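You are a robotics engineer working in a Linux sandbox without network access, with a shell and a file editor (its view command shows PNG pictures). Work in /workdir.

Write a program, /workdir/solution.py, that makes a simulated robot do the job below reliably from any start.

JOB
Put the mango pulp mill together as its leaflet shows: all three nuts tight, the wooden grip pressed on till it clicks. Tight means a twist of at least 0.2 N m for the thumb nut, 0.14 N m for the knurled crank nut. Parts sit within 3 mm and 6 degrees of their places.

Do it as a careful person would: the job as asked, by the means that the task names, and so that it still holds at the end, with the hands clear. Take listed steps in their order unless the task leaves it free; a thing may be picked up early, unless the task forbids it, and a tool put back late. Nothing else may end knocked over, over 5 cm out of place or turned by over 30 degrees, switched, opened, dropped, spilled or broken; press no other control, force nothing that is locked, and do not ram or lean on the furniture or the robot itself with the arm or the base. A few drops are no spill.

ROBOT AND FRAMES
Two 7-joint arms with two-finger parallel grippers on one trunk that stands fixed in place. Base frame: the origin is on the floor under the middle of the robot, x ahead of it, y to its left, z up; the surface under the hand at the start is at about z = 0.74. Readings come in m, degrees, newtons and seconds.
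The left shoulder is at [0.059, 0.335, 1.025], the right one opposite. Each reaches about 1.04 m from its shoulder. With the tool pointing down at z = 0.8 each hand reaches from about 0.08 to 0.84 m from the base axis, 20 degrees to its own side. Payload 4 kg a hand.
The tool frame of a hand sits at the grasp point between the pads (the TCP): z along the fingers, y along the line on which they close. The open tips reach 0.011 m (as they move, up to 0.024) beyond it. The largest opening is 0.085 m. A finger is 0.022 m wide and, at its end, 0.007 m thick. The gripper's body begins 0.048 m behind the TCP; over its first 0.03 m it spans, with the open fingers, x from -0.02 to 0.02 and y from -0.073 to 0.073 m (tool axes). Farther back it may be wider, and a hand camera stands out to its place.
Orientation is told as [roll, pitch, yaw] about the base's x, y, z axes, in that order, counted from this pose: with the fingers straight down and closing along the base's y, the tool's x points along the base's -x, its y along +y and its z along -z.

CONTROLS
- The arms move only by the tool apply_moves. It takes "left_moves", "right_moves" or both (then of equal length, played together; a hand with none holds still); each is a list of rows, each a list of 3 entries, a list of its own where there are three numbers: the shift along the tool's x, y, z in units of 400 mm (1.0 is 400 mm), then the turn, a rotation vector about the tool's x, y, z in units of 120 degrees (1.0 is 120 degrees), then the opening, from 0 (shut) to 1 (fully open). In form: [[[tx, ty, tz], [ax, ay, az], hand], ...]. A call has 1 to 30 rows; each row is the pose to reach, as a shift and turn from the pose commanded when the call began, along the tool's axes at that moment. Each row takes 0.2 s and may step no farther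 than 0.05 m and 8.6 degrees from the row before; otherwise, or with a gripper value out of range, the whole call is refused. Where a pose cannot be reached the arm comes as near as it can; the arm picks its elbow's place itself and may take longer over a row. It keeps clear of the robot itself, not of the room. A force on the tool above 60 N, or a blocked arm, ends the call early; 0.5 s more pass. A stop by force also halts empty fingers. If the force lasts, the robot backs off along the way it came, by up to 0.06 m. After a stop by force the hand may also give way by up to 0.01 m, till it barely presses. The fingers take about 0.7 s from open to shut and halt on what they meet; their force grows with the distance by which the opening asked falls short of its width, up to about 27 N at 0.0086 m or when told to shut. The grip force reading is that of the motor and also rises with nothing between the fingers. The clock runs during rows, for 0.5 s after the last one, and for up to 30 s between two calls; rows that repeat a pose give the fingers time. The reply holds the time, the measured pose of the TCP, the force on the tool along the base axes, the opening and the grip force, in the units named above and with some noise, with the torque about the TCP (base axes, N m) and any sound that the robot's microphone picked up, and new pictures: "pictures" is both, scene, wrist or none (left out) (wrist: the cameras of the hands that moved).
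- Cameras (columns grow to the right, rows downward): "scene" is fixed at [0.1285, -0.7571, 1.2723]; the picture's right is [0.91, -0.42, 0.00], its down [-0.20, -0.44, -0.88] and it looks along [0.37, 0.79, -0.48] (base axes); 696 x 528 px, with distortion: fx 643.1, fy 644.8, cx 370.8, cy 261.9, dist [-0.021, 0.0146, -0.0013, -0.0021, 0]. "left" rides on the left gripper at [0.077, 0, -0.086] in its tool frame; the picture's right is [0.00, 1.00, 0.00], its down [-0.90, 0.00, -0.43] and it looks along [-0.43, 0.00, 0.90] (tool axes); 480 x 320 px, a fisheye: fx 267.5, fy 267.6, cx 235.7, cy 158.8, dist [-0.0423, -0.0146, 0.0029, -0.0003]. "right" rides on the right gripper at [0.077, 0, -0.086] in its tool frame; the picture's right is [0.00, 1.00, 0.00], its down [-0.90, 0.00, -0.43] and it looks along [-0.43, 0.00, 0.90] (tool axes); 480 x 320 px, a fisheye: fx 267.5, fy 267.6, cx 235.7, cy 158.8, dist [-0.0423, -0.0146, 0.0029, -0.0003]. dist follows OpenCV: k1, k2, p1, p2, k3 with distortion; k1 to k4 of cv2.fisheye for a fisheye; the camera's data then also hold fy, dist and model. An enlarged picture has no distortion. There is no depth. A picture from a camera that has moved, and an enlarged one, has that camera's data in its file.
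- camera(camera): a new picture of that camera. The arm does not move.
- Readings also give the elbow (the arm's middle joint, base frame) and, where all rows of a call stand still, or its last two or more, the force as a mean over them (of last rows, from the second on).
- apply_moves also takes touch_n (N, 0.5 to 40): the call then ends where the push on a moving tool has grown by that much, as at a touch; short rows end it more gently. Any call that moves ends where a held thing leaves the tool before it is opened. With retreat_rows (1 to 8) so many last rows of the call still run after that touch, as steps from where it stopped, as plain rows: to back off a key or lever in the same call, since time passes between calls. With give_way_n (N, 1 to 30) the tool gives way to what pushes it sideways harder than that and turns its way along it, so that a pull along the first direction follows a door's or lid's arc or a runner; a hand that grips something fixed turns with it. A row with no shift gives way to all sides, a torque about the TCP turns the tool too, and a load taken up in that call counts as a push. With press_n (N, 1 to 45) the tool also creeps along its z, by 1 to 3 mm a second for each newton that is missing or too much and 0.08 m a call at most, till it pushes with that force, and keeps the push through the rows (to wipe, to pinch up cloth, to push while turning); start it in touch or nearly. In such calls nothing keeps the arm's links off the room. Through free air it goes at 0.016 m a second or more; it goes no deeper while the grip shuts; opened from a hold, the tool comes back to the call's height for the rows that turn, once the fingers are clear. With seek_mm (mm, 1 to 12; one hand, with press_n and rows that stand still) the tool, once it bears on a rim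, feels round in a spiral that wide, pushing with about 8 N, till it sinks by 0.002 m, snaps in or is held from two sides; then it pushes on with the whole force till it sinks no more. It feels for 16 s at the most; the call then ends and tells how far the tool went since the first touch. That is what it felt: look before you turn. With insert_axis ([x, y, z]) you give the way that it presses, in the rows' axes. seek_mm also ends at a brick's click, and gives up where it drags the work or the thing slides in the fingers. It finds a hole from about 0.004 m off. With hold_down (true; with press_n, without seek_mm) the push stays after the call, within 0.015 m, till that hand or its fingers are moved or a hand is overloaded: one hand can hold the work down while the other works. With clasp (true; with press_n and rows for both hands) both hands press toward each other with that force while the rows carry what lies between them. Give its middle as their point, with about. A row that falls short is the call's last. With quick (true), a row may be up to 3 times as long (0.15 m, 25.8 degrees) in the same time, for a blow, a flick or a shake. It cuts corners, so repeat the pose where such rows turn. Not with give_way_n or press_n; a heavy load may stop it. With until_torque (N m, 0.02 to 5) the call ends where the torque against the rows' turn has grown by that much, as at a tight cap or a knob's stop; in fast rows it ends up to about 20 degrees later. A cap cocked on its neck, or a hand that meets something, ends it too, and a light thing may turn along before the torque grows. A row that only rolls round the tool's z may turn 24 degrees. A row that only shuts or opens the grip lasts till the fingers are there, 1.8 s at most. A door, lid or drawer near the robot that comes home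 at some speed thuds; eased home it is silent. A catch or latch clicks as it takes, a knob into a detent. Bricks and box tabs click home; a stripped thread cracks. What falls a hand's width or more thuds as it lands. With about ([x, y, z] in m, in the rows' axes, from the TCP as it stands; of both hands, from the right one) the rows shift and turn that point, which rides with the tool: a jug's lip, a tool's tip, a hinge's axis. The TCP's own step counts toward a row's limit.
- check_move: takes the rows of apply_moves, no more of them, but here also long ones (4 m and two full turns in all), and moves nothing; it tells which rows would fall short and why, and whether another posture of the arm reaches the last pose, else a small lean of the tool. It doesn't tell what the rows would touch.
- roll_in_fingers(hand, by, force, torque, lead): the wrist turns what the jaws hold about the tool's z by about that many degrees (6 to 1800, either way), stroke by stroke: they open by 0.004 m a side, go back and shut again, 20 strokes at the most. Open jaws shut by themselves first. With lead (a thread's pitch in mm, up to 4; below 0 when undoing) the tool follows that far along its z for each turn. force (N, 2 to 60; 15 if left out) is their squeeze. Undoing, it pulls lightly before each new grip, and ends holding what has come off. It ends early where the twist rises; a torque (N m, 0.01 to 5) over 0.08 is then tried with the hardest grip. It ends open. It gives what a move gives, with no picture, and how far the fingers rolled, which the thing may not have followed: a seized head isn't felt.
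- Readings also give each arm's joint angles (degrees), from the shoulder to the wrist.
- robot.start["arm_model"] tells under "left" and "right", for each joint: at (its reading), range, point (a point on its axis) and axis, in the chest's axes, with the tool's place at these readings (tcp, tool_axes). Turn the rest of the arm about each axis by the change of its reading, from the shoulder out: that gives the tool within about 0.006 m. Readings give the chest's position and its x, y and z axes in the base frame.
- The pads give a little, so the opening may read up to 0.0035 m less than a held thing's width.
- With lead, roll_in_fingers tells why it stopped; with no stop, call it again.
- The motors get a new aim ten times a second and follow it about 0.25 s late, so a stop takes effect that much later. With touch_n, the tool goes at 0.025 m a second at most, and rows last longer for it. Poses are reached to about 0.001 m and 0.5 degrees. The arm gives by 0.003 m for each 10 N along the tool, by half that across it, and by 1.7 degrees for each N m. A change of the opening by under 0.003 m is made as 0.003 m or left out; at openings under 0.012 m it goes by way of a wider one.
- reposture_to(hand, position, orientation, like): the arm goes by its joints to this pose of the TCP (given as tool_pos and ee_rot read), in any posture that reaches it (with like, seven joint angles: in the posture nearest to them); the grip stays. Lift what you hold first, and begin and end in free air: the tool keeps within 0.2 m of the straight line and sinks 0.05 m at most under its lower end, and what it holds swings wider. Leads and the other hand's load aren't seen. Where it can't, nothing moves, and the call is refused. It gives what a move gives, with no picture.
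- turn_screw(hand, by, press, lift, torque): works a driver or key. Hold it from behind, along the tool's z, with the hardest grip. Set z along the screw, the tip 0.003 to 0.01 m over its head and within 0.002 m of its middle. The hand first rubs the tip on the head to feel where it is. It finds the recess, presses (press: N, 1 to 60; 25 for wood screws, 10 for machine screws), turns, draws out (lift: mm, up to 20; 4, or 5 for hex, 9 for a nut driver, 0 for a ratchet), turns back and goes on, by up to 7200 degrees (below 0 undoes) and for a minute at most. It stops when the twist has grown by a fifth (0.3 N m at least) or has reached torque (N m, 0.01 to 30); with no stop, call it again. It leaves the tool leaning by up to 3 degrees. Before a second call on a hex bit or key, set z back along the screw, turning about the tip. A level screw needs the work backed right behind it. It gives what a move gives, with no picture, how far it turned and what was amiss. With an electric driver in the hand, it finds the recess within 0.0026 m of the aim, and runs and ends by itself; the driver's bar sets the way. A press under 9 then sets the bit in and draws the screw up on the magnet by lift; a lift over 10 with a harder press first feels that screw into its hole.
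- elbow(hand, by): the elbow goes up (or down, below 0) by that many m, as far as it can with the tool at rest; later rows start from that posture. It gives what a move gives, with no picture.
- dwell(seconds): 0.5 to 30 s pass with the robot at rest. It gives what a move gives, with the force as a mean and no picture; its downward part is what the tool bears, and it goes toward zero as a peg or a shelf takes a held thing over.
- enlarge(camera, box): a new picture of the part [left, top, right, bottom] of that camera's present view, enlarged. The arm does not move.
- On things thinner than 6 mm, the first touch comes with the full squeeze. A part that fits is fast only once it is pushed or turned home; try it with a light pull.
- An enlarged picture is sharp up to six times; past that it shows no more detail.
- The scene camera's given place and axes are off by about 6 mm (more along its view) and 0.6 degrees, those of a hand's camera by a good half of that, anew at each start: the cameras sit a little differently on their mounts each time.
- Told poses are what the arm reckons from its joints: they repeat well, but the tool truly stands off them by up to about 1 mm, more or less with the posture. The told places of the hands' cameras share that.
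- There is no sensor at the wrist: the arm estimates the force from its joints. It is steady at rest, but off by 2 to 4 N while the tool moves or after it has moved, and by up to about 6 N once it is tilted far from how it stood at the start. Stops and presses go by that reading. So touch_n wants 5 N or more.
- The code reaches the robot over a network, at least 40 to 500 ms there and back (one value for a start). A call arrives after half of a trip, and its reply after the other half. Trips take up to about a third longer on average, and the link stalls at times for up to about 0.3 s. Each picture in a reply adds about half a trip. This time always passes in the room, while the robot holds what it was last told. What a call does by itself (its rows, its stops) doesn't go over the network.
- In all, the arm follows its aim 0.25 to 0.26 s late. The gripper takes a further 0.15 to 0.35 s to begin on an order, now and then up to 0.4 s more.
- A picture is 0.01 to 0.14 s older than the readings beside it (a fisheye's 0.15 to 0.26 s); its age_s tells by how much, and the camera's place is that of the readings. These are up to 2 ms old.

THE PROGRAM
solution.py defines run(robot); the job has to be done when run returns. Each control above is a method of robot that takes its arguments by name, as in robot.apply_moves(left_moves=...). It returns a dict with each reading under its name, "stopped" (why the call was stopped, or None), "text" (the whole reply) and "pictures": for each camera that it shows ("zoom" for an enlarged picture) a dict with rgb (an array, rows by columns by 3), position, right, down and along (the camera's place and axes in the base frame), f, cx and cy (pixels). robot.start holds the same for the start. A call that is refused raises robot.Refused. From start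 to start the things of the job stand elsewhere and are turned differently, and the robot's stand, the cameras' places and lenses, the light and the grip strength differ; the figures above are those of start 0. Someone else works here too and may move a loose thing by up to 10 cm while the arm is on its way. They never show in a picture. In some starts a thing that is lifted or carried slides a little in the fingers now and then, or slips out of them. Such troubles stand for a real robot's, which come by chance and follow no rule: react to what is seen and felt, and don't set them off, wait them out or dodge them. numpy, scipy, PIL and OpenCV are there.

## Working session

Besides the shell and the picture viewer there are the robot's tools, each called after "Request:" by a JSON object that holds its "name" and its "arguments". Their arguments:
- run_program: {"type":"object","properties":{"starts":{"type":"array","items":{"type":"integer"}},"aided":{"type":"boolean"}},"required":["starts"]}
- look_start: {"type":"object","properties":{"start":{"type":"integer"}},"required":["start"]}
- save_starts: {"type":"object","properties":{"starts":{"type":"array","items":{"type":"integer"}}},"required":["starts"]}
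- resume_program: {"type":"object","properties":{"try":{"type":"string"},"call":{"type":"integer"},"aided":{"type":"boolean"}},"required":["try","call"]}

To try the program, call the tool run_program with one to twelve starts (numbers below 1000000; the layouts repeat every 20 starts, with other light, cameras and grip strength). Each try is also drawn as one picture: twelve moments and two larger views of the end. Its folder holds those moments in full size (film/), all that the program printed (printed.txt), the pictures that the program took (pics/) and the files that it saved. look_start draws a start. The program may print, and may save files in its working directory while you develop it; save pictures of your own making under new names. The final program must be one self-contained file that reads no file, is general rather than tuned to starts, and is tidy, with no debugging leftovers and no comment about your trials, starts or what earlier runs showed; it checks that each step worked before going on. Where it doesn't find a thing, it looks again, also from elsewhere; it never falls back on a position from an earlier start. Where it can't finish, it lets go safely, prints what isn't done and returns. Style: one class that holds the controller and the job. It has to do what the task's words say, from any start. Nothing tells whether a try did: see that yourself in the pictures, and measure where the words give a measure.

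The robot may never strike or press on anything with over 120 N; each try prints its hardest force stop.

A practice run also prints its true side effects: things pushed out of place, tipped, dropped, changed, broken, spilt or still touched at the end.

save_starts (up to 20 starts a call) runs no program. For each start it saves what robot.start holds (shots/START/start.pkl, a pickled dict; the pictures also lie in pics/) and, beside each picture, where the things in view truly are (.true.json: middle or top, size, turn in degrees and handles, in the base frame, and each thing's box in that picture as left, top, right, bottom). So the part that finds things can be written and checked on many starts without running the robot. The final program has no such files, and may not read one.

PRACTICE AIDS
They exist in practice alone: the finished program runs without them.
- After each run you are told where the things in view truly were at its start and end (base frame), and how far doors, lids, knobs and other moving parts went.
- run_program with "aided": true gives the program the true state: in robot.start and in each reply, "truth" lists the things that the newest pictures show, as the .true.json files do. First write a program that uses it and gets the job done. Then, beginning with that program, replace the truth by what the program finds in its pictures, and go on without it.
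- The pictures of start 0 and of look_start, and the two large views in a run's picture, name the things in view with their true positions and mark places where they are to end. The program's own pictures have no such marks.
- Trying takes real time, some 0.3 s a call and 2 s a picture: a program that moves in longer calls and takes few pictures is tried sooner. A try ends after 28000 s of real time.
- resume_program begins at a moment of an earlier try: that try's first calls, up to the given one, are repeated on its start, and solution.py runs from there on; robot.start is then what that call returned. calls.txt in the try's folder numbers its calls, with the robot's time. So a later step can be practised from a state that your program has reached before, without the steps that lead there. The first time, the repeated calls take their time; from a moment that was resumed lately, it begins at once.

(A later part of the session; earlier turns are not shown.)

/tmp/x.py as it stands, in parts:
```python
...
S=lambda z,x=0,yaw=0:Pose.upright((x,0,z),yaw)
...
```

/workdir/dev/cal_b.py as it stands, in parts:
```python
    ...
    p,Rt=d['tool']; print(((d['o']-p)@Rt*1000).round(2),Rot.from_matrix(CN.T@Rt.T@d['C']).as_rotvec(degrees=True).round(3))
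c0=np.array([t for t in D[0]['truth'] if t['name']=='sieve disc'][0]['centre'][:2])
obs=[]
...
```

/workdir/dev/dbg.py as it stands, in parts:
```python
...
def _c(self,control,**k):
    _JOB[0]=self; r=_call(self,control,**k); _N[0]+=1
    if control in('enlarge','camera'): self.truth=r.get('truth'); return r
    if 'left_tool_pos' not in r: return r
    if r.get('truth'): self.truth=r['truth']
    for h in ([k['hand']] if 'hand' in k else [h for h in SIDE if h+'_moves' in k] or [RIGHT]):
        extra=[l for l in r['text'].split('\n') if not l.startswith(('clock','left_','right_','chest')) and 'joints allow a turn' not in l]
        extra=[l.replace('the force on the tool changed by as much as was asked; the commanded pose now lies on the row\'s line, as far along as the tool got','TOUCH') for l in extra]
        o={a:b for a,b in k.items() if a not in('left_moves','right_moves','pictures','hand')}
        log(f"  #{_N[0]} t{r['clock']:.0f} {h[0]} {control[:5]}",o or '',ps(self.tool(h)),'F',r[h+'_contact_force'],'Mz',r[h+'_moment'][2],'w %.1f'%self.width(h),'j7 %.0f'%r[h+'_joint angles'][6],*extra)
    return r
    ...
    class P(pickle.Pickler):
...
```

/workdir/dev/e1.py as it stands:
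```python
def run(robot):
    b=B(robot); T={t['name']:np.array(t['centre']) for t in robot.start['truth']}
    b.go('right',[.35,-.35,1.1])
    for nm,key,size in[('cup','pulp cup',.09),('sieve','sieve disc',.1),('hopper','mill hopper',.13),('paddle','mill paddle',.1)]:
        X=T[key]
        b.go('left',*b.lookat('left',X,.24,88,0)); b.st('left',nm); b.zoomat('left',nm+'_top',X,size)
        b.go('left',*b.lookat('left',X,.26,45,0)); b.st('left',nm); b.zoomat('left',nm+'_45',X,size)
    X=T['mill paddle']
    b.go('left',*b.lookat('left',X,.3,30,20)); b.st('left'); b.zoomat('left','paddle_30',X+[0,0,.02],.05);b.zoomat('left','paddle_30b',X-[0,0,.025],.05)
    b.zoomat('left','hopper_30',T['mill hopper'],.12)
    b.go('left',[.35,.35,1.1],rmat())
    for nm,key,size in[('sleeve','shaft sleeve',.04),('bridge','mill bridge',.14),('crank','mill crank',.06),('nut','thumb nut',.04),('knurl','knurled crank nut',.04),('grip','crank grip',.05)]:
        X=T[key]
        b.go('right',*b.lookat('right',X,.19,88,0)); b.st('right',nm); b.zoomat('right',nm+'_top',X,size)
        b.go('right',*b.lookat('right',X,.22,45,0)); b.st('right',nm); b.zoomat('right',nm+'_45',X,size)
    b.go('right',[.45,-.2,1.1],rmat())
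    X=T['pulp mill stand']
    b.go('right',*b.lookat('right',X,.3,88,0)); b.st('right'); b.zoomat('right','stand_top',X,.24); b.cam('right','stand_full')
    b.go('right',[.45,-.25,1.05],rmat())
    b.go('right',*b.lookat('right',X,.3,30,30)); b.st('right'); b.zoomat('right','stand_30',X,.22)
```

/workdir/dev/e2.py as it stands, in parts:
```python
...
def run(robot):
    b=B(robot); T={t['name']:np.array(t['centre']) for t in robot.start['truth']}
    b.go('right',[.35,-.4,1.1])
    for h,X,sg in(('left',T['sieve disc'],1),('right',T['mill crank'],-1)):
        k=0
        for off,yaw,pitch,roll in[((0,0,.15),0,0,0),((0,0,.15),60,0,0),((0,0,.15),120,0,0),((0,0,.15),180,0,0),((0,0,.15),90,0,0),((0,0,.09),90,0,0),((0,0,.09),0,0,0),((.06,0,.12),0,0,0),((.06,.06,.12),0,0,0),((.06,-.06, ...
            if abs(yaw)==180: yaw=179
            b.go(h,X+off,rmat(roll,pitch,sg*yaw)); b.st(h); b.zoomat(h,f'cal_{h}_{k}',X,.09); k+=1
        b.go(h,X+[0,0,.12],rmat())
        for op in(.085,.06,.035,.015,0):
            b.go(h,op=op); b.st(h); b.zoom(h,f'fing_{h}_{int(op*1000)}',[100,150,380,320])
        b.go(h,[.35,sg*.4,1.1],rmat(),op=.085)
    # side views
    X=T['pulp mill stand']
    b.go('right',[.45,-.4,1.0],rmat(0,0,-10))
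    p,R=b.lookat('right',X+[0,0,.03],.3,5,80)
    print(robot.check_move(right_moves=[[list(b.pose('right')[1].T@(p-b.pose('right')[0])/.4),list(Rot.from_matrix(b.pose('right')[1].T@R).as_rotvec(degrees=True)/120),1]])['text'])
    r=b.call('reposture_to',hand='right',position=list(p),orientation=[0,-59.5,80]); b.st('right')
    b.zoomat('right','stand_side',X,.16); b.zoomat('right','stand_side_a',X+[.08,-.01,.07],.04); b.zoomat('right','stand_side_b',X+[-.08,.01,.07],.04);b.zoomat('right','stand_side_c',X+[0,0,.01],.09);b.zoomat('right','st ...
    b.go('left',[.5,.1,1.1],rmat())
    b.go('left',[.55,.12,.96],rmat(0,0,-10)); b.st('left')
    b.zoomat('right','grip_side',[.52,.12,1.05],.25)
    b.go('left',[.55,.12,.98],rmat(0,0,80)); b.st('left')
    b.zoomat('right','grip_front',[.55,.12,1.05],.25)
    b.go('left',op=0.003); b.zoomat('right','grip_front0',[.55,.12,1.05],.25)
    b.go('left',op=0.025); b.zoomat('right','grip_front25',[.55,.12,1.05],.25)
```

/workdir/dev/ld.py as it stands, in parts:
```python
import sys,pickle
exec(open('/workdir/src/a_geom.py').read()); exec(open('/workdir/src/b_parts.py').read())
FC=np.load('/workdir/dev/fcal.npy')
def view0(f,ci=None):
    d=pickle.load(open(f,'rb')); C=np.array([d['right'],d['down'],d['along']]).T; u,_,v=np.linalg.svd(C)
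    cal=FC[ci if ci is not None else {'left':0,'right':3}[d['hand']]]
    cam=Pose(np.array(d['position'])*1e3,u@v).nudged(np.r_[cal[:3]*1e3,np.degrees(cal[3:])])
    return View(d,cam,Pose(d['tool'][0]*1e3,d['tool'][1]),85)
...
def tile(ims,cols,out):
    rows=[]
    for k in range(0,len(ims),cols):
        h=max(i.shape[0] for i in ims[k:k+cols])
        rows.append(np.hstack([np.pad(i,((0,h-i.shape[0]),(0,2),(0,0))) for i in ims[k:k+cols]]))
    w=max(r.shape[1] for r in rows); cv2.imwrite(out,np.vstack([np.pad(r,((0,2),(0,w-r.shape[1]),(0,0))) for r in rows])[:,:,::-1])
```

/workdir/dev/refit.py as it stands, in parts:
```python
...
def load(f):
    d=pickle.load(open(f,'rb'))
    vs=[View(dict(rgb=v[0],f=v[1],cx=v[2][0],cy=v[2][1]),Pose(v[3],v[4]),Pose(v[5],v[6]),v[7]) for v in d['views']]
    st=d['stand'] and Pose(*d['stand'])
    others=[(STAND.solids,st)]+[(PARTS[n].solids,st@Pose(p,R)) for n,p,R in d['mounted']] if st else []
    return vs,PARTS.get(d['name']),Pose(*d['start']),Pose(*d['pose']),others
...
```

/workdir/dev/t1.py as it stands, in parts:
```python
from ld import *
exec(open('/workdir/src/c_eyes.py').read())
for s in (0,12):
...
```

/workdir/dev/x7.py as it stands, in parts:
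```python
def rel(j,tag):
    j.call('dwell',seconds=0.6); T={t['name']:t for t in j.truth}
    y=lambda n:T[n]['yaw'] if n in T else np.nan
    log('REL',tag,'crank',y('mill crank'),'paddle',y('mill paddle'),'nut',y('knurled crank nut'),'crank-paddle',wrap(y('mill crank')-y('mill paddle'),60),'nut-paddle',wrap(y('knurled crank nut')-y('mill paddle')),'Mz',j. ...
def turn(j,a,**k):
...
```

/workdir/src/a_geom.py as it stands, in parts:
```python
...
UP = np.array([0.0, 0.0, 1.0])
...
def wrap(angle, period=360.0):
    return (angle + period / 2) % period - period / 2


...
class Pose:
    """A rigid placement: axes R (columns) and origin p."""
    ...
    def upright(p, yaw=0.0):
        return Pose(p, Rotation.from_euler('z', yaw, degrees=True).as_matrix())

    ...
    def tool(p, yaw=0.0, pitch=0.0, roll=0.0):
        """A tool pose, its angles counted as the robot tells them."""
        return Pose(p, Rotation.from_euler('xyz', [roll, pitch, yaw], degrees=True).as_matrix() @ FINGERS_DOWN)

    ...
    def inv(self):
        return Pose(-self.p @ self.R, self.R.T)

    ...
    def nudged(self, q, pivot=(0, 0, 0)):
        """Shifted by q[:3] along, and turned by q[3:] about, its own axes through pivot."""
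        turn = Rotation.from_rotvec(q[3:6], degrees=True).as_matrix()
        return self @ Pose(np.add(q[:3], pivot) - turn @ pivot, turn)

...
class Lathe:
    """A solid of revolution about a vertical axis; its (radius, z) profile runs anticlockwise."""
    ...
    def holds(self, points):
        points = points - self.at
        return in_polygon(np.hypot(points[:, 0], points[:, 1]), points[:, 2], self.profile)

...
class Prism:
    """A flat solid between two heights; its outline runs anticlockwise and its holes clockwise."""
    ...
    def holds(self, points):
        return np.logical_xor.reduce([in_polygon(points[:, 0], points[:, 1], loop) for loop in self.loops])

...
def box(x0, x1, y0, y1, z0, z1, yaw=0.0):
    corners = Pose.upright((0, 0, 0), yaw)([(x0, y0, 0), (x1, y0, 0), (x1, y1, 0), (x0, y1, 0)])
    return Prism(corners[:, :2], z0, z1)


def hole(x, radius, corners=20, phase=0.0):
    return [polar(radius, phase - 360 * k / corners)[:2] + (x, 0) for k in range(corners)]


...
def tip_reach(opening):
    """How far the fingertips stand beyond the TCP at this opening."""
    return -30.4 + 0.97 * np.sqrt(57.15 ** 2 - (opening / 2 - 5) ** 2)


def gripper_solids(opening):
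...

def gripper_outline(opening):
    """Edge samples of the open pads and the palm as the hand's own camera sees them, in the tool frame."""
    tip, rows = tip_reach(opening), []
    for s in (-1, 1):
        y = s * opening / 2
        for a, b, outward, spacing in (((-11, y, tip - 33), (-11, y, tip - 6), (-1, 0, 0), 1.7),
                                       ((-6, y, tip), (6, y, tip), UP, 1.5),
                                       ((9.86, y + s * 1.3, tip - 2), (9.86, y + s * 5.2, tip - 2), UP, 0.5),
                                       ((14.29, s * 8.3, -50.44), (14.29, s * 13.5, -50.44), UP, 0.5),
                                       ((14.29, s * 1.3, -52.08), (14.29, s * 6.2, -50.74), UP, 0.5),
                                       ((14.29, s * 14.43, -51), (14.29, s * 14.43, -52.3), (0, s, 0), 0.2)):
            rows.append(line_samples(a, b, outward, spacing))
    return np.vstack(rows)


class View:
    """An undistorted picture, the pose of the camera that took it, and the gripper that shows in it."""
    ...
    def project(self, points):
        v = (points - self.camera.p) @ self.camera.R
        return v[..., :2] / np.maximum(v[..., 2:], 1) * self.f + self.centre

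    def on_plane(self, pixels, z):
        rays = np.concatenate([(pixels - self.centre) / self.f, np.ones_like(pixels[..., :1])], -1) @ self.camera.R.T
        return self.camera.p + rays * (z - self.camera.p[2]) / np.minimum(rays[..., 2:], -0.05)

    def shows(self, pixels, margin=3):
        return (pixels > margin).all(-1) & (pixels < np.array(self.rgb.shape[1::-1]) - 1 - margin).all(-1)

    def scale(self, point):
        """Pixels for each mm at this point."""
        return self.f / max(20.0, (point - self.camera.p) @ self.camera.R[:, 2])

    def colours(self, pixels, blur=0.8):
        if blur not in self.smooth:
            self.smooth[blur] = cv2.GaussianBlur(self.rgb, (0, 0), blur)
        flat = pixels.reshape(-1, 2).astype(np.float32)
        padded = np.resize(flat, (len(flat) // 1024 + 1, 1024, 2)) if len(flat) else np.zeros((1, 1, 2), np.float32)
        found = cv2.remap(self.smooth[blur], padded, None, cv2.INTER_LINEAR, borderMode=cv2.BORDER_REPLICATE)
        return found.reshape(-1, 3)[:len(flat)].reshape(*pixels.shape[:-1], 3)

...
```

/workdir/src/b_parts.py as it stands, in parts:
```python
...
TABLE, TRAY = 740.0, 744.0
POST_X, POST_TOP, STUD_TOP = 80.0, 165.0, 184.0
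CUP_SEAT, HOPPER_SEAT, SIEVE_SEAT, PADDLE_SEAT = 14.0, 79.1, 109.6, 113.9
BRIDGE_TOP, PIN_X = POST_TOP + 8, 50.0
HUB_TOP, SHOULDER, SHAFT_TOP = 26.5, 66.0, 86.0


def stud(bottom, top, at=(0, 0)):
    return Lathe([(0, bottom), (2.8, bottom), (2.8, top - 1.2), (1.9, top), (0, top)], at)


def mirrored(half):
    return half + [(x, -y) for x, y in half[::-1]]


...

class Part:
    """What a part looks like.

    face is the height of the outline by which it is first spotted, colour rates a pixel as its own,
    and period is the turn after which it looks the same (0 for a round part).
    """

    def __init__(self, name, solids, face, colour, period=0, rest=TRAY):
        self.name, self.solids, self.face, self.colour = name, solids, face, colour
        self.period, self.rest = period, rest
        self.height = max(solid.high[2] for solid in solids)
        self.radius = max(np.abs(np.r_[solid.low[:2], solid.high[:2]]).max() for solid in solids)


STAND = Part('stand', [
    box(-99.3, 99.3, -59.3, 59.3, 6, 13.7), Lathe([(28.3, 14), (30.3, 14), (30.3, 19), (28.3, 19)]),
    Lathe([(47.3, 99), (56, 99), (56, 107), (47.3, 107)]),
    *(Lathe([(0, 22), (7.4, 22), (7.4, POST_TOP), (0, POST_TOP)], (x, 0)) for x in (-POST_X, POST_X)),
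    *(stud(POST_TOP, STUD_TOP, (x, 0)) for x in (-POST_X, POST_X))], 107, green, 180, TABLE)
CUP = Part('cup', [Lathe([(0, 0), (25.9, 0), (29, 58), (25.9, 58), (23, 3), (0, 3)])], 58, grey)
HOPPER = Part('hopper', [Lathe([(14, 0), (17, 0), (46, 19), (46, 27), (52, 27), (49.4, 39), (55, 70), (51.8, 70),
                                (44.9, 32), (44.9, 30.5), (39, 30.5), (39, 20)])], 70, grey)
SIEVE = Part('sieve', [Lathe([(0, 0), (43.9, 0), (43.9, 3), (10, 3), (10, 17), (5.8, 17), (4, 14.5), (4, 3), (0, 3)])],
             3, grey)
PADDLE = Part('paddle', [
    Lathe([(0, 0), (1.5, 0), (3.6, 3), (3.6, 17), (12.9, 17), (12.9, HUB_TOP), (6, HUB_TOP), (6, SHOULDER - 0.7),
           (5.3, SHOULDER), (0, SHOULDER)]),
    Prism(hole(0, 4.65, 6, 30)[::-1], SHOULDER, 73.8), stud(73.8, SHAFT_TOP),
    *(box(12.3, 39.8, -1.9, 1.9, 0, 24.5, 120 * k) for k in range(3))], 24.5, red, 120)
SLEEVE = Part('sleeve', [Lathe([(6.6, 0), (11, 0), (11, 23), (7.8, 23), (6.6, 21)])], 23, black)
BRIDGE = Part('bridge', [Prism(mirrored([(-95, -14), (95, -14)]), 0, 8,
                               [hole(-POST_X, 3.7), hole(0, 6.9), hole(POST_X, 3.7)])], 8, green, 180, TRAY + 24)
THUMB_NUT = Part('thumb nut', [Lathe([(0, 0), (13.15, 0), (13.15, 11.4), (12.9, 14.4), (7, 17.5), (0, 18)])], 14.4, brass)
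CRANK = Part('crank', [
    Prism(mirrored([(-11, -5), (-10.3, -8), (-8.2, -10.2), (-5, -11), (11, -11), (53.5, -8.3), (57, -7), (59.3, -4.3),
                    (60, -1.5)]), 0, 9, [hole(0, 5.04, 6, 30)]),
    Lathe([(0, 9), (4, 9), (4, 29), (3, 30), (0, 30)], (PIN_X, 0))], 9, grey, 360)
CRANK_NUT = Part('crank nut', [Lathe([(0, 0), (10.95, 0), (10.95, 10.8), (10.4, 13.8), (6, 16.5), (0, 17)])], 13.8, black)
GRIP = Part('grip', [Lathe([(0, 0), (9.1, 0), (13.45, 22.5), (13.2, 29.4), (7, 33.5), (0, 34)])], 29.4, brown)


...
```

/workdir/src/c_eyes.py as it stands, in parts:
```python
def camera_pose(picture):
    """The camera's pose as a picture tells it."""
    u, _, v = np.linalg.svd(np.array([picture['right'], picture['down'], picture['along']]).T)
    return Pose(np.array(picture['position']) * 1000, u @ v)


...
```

```bash
cd /workdir/dev; df -h /workdir | tail -1; du -sh ../runs; ls ../runs/014_start0/pics | wc -l; cat > /tmp/lab.py <<'E'
import sys; sys.path.insert(0,'/workdir/dev')
from ld import *
ims=[]
for f in ('stand_top','stand_full'):
    v=view0(f'../runs/003_start0/{f}.pkl'); S=Pose.upright((505.6,-12.4,740),-7.2)
    g=np.stack([*np.meshgrid(np.arange(-110,110,.4),np.arange(70,-70,-.4))],-1); g=np.concatenate([g,np.full(g.shape[:2]+(1,),14.)],-1)
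    ims.append(v.colours(v.project(S(g)),0.5).astype(np.uint8))
tile(ims,2,'../v/a.png')
E
python3 /tmp/lab.py
```

```text
/dev/vda        252G  1.8G   80G   3% /
369M	../runs
54
```

View /workdir/v/a.png

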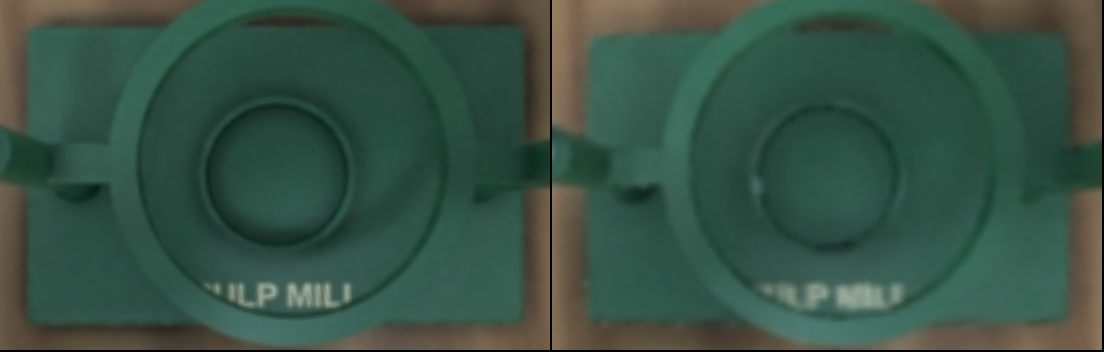

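```bash
cd /workdir; mkdir -p old; cp -r src old/src_v0; python3 - <<'E'
import re
s=open('src/b_parts.py').read()
head=s[:s.index('class Part:')]
head=head.replace("""BRIDGE_TOP, PIN_X = POST_TOP + 8, 50.0
HUB_TOP, SHOULDER, SHAFT_TOP = 26.5, 66.0, 86.0
""","""BRIDGE_TOP, CRANK_SEAT, CRANK_TOP = 173.0, 180.0, 189.0
HUB_TOP, SHOULDER, SHAFT_TOP = 26.5, 66.0, 86.0
PIN_X, PIN_LENGTH, COUNTERBORE = 50.0, 21.0, 5.0
LEFT, RIGHT = 'left', 'right'
SIDE = {LEFT: 1, RIGHT: -1}
""")
body='''class Part:
    """What a part looks like and how it is held.

    face is the height of the outline by which it is first spotted, colour rates a pixel as its own,
    and period is the turn after which it looks the same (0 for a round part). The hand's fingertips
    meet it at pinch, where it is width wide and its wall leans by lean.
    """

    def __init__(self, name, solids, face, colour, hand, pinch, width, period=0, lean=0.0, rest=TRAY):
        self.name, self.solids, self.face, self.colour, self.period = name, solids, face, colour, period
        self.hand, self.pinch, self.width, self.lean, self.rest = hand, np.array(pinch, float), width, lean, rest
        self.height = max(solid.high[2] for solid in solids)
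        self.radius = max(np.abs(np.r_[solid.low[:2], solid.high[:2]]).max() for solid in solids)

    def grasp(self, pose, yaw):
        """The tool's pose that pinches the part at pose from above."""
        tips = Pose.upright(pose.p, pose.yaw if self is CRANK else yaw)(self.pinch)
        return Pose.tool(tips, yaw, 0, self.lean).nudged([0, 0, -tip_reach(self.width), 0, 0, 0])


STAND = Part('stand', [
    box(-99.3, 99.3, -59.3, 59.3, 6, 13.7), Lathe([(28.3, 14), (30.3, 14), (30.3, 19), (28.3, 19)]),
    Lathe([(47.3, 99), (56, 99), (56, 107), (47.3, 107)]),
    *(Lathe([(0, 22), (7.4, 22), (7.4, POST_TOP), (0, POST_TOP)], (x, 0)) for x in (-POST_X, POST_X)),
    *(stud(POST_TOP, STUD_TOP, (x, 0)) for x in (-POST_X, POST_X))],
    13.7, green, None, (0, 51.6, 94), 8.7, period=180, rest=TABLE)
CUP = Part('cup', [Lathe([(0, 0), (25.9, 0), (29, 58), (25.9, 58), (23, 3), (0, 3)])],
           58, grey, LEFT, (0, 0, 48), 57.6)
HOPPER = Part('hopper', [Lathe([(14, 0), (17, 0), (46, 19), (46, 27), (52, 27), (49.4, 39), (55, 70), (51.8, 70),
                                (44.9, 32), (44.9, 30.5), (39, 30.5), (39, 20)])],
              70, grey, LEFT, (0, 50.2, 52), 4.4, lean=-10)
SIEVE = Part('sieve', [Lathe([(0, 0), (43.9, 0), (43.9, 3), (10, 3), (10, 17), (5.8, 17), (4, 14.5), (4, 3), (0, 3)])],
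             3, grey, LEFT, (0, 0, 5.5), 19.8)
PADDLE = Part('paddle', [
    Lathe([(0, 0), (1.5, 0), (3.6, 3), (3.6, 17), (12.9, 17), (12.9, HUB_TOP), (6, HUB_TOP), (6, SHOULDER - 0.7),
           (5.3, SHOULDER), (0, SHOULDER)]),
    Prism(hole(0, 4.65, 6, 30)[::-1], SHOULDER, 73.8), stud(73.8, SHAFT_TOP),
    *(box(12.3, 39.8, -1.9, 1.9, 0, 24.5, 120 * k) for k in range(3))],
    24.5, red, LEFT, (0, 0, 36), 12, period=120)
SLEEVE = Part('sleeve', [Lathe([(6.6, 0), (11, 0), (11, 23), (7.8, 23), (6.6, 21)])],
              23, black, RIGHT, (0, 0, 8), 22)
BRIDGE = Part('bridge', [Prism(mirrored([(-95, -14), (95, -14)]), 0, 8,
                               [hole(-POST_X, 3.7), hole(0, 6.9), hole(POST_X, 3.7)])],
              8, green, RIGHT, (0, 0, 0.8), 28, period=180, rest=TRAY + 24)
THUMB_NUT = Part('thumb nut', [Lathe([(0, 0), (13.15, 0), (13.15, 11.4), (12.9, 14.4), (7, 17.5), (0, 18)])],
                 14.4, brass, RIGHT, (0, 0, 3), 26.6)
CRANK = Part('crank', [
    Prism(mirrored([(-11, -5), (-10.3, -8), (-8.2, -10.2), (-5, -11), (11, -11), (53.5, -8.3), (57, -7), (59.3, -4.3),
                    (60, -1.5)]), 0, 9, [hole(0, 5.04, 6, 30)]),
    Lathe([(0, 9), (4, 9), (4, 29), (3, 30), (0, 30)], (PIN_X, 0))],
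    9, grey, RIGHT, (2, 0, 1.5), 23, period=360)
CRANK_NUT = Part('crank nut', [Lathe([(0, 0), (10.95, 0), (10.95, 10.8), (10.4, 13.8), (6, 16.5), (0, 17)])],
                 13.8, black, RIGHT, (0, 0, 3), 21.8)
GRIP = Part('grip', [Lathe([(0, 0), (9.1, 0), (13.45, 22.5), (13.2, 29.4), (7, 33.5), (0, 34)])],
            29.4, brown, RIGHT, (0, 0, 14), 26.8)
PARTS = [CUP, HOPPER, SIEVE, PADDLE, SLEEVE, BRIDGE, THUMB_NUT, THUMB_NUT, CRANK, CRANK_NUT, GRIP]
LOOK_ALIKE = [SLEEVE, CRANK_NUT, GRIP]
STUD_END = [stud(-10, 0)]


def spot(view, part, taken=(), most=4):
    """The likeliest places of part on the table in a wide view, best first; taken lists bodies to pass over."""
    cell, height = max(1.5, part.radius / 30), part.rest + part.face
    rows, columns = view.rgb.shape[:2]
    frame = view.on_plane(np.array([(0, 0), (0, rows), (columns, 0), (columns, rows)]), height)
    xs, ys = (np.arange(max(frame[:, k].min(), low), min(frame[:, k].max(), high), cell)
              for k, (low, high) in enumerate(((150, 900), (-650, 650))))
    pixels = view.project(np.stack([*np.meshgrid(xs, ys), np.full((len(ys), len(xs)), height)], -1))
    image = view.colours(pixels, max(0.5, round(0.4 * cell * view.scale(view.on_plane(view.centre, TABLE)), 1)))
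    usable = view.shows(pixels)
    for solids, pose in taken:
        corners = np.vstack([np.stack(np.meshgrid(*zip(s.low, s.high)), -1).reshape(-1, 3) for s in solids])
        outline = (view.on_plane(view.project(pose(corners)), height)[:, :2] - (xs[0], ys[0])) / cell
        usable &= cv2.fillConvexPoly(np.zeros(usable.shape, np.uint8), cv2.convexHull(outline.astype(np.int32)), 1) == 0
    gx, gy = (cv2.Sobel(image, cv2.CV_32F, *order, scale=1 / 8) for order in ((1, 0), (0, 1)))
    field = np.stack([(gx * gx - gy * gy).sum(2), (2 * gx * gy).sum(2)], -1)
    strength = (np.linalg.norm(field, axis=2) + 1e-6) ** 0.5
    field *= (usable * np.tanh(strength / (0.04 * image.mean(2) + 2)) / strength ** 2)[..., None].astype(np.float32)
    tint = (part.colour(*np.moveaxis(image, 2, 0)) * usable).astype(np.float32)

    edges = np.vstack([solid.edges(1e5 * UP) for solid in part.solids])
    edges = edges[(np.abs(edges[:, 2] - part.face) < 2.5) & (np.abs(edges[:, 5]) < 0.1)]
    half = int(np.linalg.norm(edges[:, :2], axis=1).max() / cell) + 2
    ticks = np.arange(-half, half + 1) * cell
    patch = np.stack([*np.meshgrid(ticks, ticks), np.full((len(ticks),) * 2, part.face - 1.0)], -1).reshape(-1, 3)
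    best, best_yaw = np.zeros(usable.shape, np.float32), np.zeros(usable.shape, np.float32)
    for yaw in np.arange(0, part.period or 1, np.degrees(2 / half)):
        turn = Pose.upright((0, 0, 0), yaw)
        column, row = np.round(turn(edges[:, :3])[:, :2] / cell).astype(int).T + half
        double = 2 * (np.arctan2(edges[:, 4], edges[:, 3]) + np.radians(yaw + 90))
        score = 0
        for k, wave in enumerate((np.cos, np.sin)):
            kernel = np.zeros((len(ticks),) * 2, np.float32)
            np.add.at(kernel, (row, column), wave(double) / len(edges))
            score = score + cv2.filter2D(field[..., k], -1, kernel, borderType=cv2.BORDER_CONSTANT)
        local = turn.inv()(patch)
        body = np.any([s.holds(local) & (s.low[2] < part.face - 1 < s.high[2]) for s in part.solids], 0)
        kernel = (body / body.sum()).reshape(len(ticks), -1).astype(np.float32)
        score = score * cv2.filter2D(tint, -1, kernel, borderType=cv2.BORDER_CONSTANT)
        best_yaw[score > best] = yaw
        best = np.maximum(best, score)
    places, least = [], max(0.1, 0.4 * best.max())
    while len(places) < most and best.max() > least:
        row, column = np.unravel_index(best.argmax(), best.shape)
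        places.append(Pose.upright((xs[column], ys[row], part.rest), best_yaw[row, column]))
        cv2.circle(best, (int(column), int(row)), int(max(18, part.radius / 2) / cell), 0, -1)
    return places
'''
open('src/b_parts.py','w').write(head+body)

a=open('src/a_geom.py').read()
a=a.replace('''def gripper_outline(opening):''','''def clearance(tool, opening, points):
    """The least gap between the hand, with its camera and wrist, and some points."""
    local = tool.inv()(points)
    solids = gripper_solids(opening) + [box(-58, 98, -25, 25, -300, -64), box(-45, 45, -45, 45, -300, -85)]
    return min(np.linalg.norm(local - np.clip(local, solid.low, solid.high), axis=1).min() for solid in solids)


def outline_points(bodies, eye):
    return np.vstack([pose(solid.edges(pose.inv()(eye))[:, :3]) for solids, pose in bodies for solid in solids])


def gripper_outline(opening):''')
open('src/a_geom.py','w').write(a)
E
cat > dev/t_spot.py <<'E'
from ld import *
import json,time
exec(open('/workdir/src/c_eyes.py').read())
NM={'pulp mill stand':STAND,'pulp cup':CUP,'mill hopper':HOPPER,'sieve disc':SIEVE,'mill paddle':PADDLE,'shaft sleeve':SLEEVE,'mill bridge':BRIDGE,'mill crank':CRANK,'thumb nut':THUMB_NUT,'knurled crank nut':CRANK_NUT,'crank grip':GRIP}
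tm={}
for s in range(20):
    st=pickle.load(open(f'../shots/{s}/start.pkl','rb')); out=f'{s}:'
    for h in('left','right'):
        p=st['pictures'][h]; K=np.array([[p['f'],0,p['cx']],[0,p['fy'],p['cy']],[0,0,1]]); K2=np.array([[280.,0,300],[0,280,200],[0,0,1]])
        m1,m2=cv2.fisheye.initUndistortRectifyMap(K,np.array(p['dist']),np.eye(3),K2,(600,400),cv2.CV_32F)
        q=dict(rgb=cv2.remap(p['rgb'],m1,m2,cv2.INTER_CUBIC),f=280.,cx=300,cy=200); v=View(q,camera_pose(p),Pose(),85)
        T=json.load(open(f'../shots/{s}/pics/000_{h}.true.json'))['things']
        for nm,part in NM.items():
            if part is not STAND and h!=part.hand: continue
            tt=[t for t in T if t['name']==nm and t['box'][1]>3 and t['box'][0]>3 and t['box'][2]<477]
            C=[np.array(t['centre'][:2])*1e3 for t in tt]
            if not C: continue
            t0=time.time(); pl=spot(v,part); tm.setdefault(part.name,[]).append(time.time()-t0)
            d=[min(np.linalg.norm(P.p[:2]-c) for c in C) for P in pl]; ok=[a<(32 if part is CRANK else 20) for a in d]
            out+=f" {part.name[:2]+part.name[-1]}:"+''.join('+' if o else '-' for o in ok)
            if part in (STAND,BRIDGE) and any(ok): k=ok.index(True); out+='(%.0f,%.0f)'%(d[k],wrap(pl[k].yaw-tt[0]['yaw'],180))
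    print(out)
print({k:round(np.mean(v),2) for k,v in tm.items()})
E
cd dev; python3 t_spot.py
```

```text
0: std:+--(4,-1) hor:+--- sie:+--- pae:+ std:+-(12,-1) sle:+--- bre:+--(8,2) crk:++-- tht:++ crt:+--- grp:+---
1: hor:+--- pae:+ sle:---- bre:+(4,0) crk:++--
2: std:+--(12,0) cup:+--- hor:+--- sie:+--- pae:+ std:+-(11,0) sle:-+-- bre:+--(9,1) crk:+--- tht:++ crt:+--- grp:+---
3: std:+-(12,1) cup:+--- hor:+--- sie:+--- pae:+ std:+(3,-2) sle:+--- bre:+---(2,1) crk:++-- tht:++ crt:+--- grp:+---
4: std:+-(3,1) cup:+--- hor:+--- sie:+--- pae:+ std:+--(11,1) sle:-+-- bre:+--(3,0) crk:++-- tht:++ crt:+--- grp:+---
5: std:+-(4,1) cup:+--- hor:+--- sie:+--- pae:+ sle:+--- bre:+-(6,1) crk:++-- tht:++ crt:+--- grp:+---
6: std:+-(6,1) cup:+--- hor:+--- sie:+--- pae:+ sle:+--- bre:+--(4,-1) crk:++-- tht:++ crt:-+-- grp:+---
7: std:+---(11,-0) cup:+--- hor:-+-- sie:+--- pae:+ std:+--(7,3) sle:-+-- bre:+---(1,-0) crk:+-+- tht:++ crt:+--- grp:+---
8: cup:+--- hor:+--- sie:+--- pae:+ std:+-(4,0) sle:+--- bre:+-(2,0) crk:++-- tht:++- crt:+--- grp:+---
9: std:+(7,-1) cup:+--- hor:+--- sie:+--- pae:+ std:+--(2,-1) sle:+--- bre:+---(3,-0) crk:++-- tht:++ crt:+--- grp:--+-
10: hor:+--- pae:+ sle:+--- bre:+-(3,1) crk:++-- grp:+--
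11: hor:+--- pae:+ sle:+--- bre:+(5,1) crk:++-- grp:+---
12: hor:+-- pae:+ std:+(4,1) sle:+--- bre:+--(1,-1) crk:++-- grp:+---
13: std:+(4,2) hor:+--- pae:+ std:+-(9,2) sle:+--- bre:+-(4,0) crk:++-- grp:+---
14: std:+-(7,-1) cup:+--- hor:+--- sie:+--- pae:+ std:+-(5,-1) sle:-+-- bre:+--(4,2) crk:++-- tht:++ crt:+--- grp:+---
15: std:+-(2,-1) cup:+--- hor:+--- sie:+--- pae:+ std:+-(3,-1) sle:+--- bre:+-(3,-0) crk:++-- grp:+---
16: std:+-(8,-2) cup:+--- hor:+--- sie:+--- pae:+ sle:+--- bre:+-(7,2) crk:+-+- tht:++ crt:-+-- grp:+---
17: std:+-(6,-1) cup:+--- hor:+--- sie:+--- pae:+ sle:+--- bre:+-(0,1) crk:++-- tht:+- grp:+---
18: std:+-(4,-2) cup:+--- hor:+--- sie:+--- pae:+ sle:+--- bre:+-(2,1) crk:++-- grp:+--
19: hor:+--- pae:+ sle:+--- bre:+(1,0) crk:++--
{'stand': np.float64(0.84), 'hopper': np.float64(0.08), 'sieve': np.float64(0.12), 'paddle': np.float64(1.56), 'sleeve': np.float64(0.1), 'bridge': np.float64(0.75), 'crank': np.float64(3.17), 'thumb nut': np.float64(0.1), 'crank nut': np.float64(0.1), 'grip': np.float64(0.1), 'cup': np.float64(0.1)}
```

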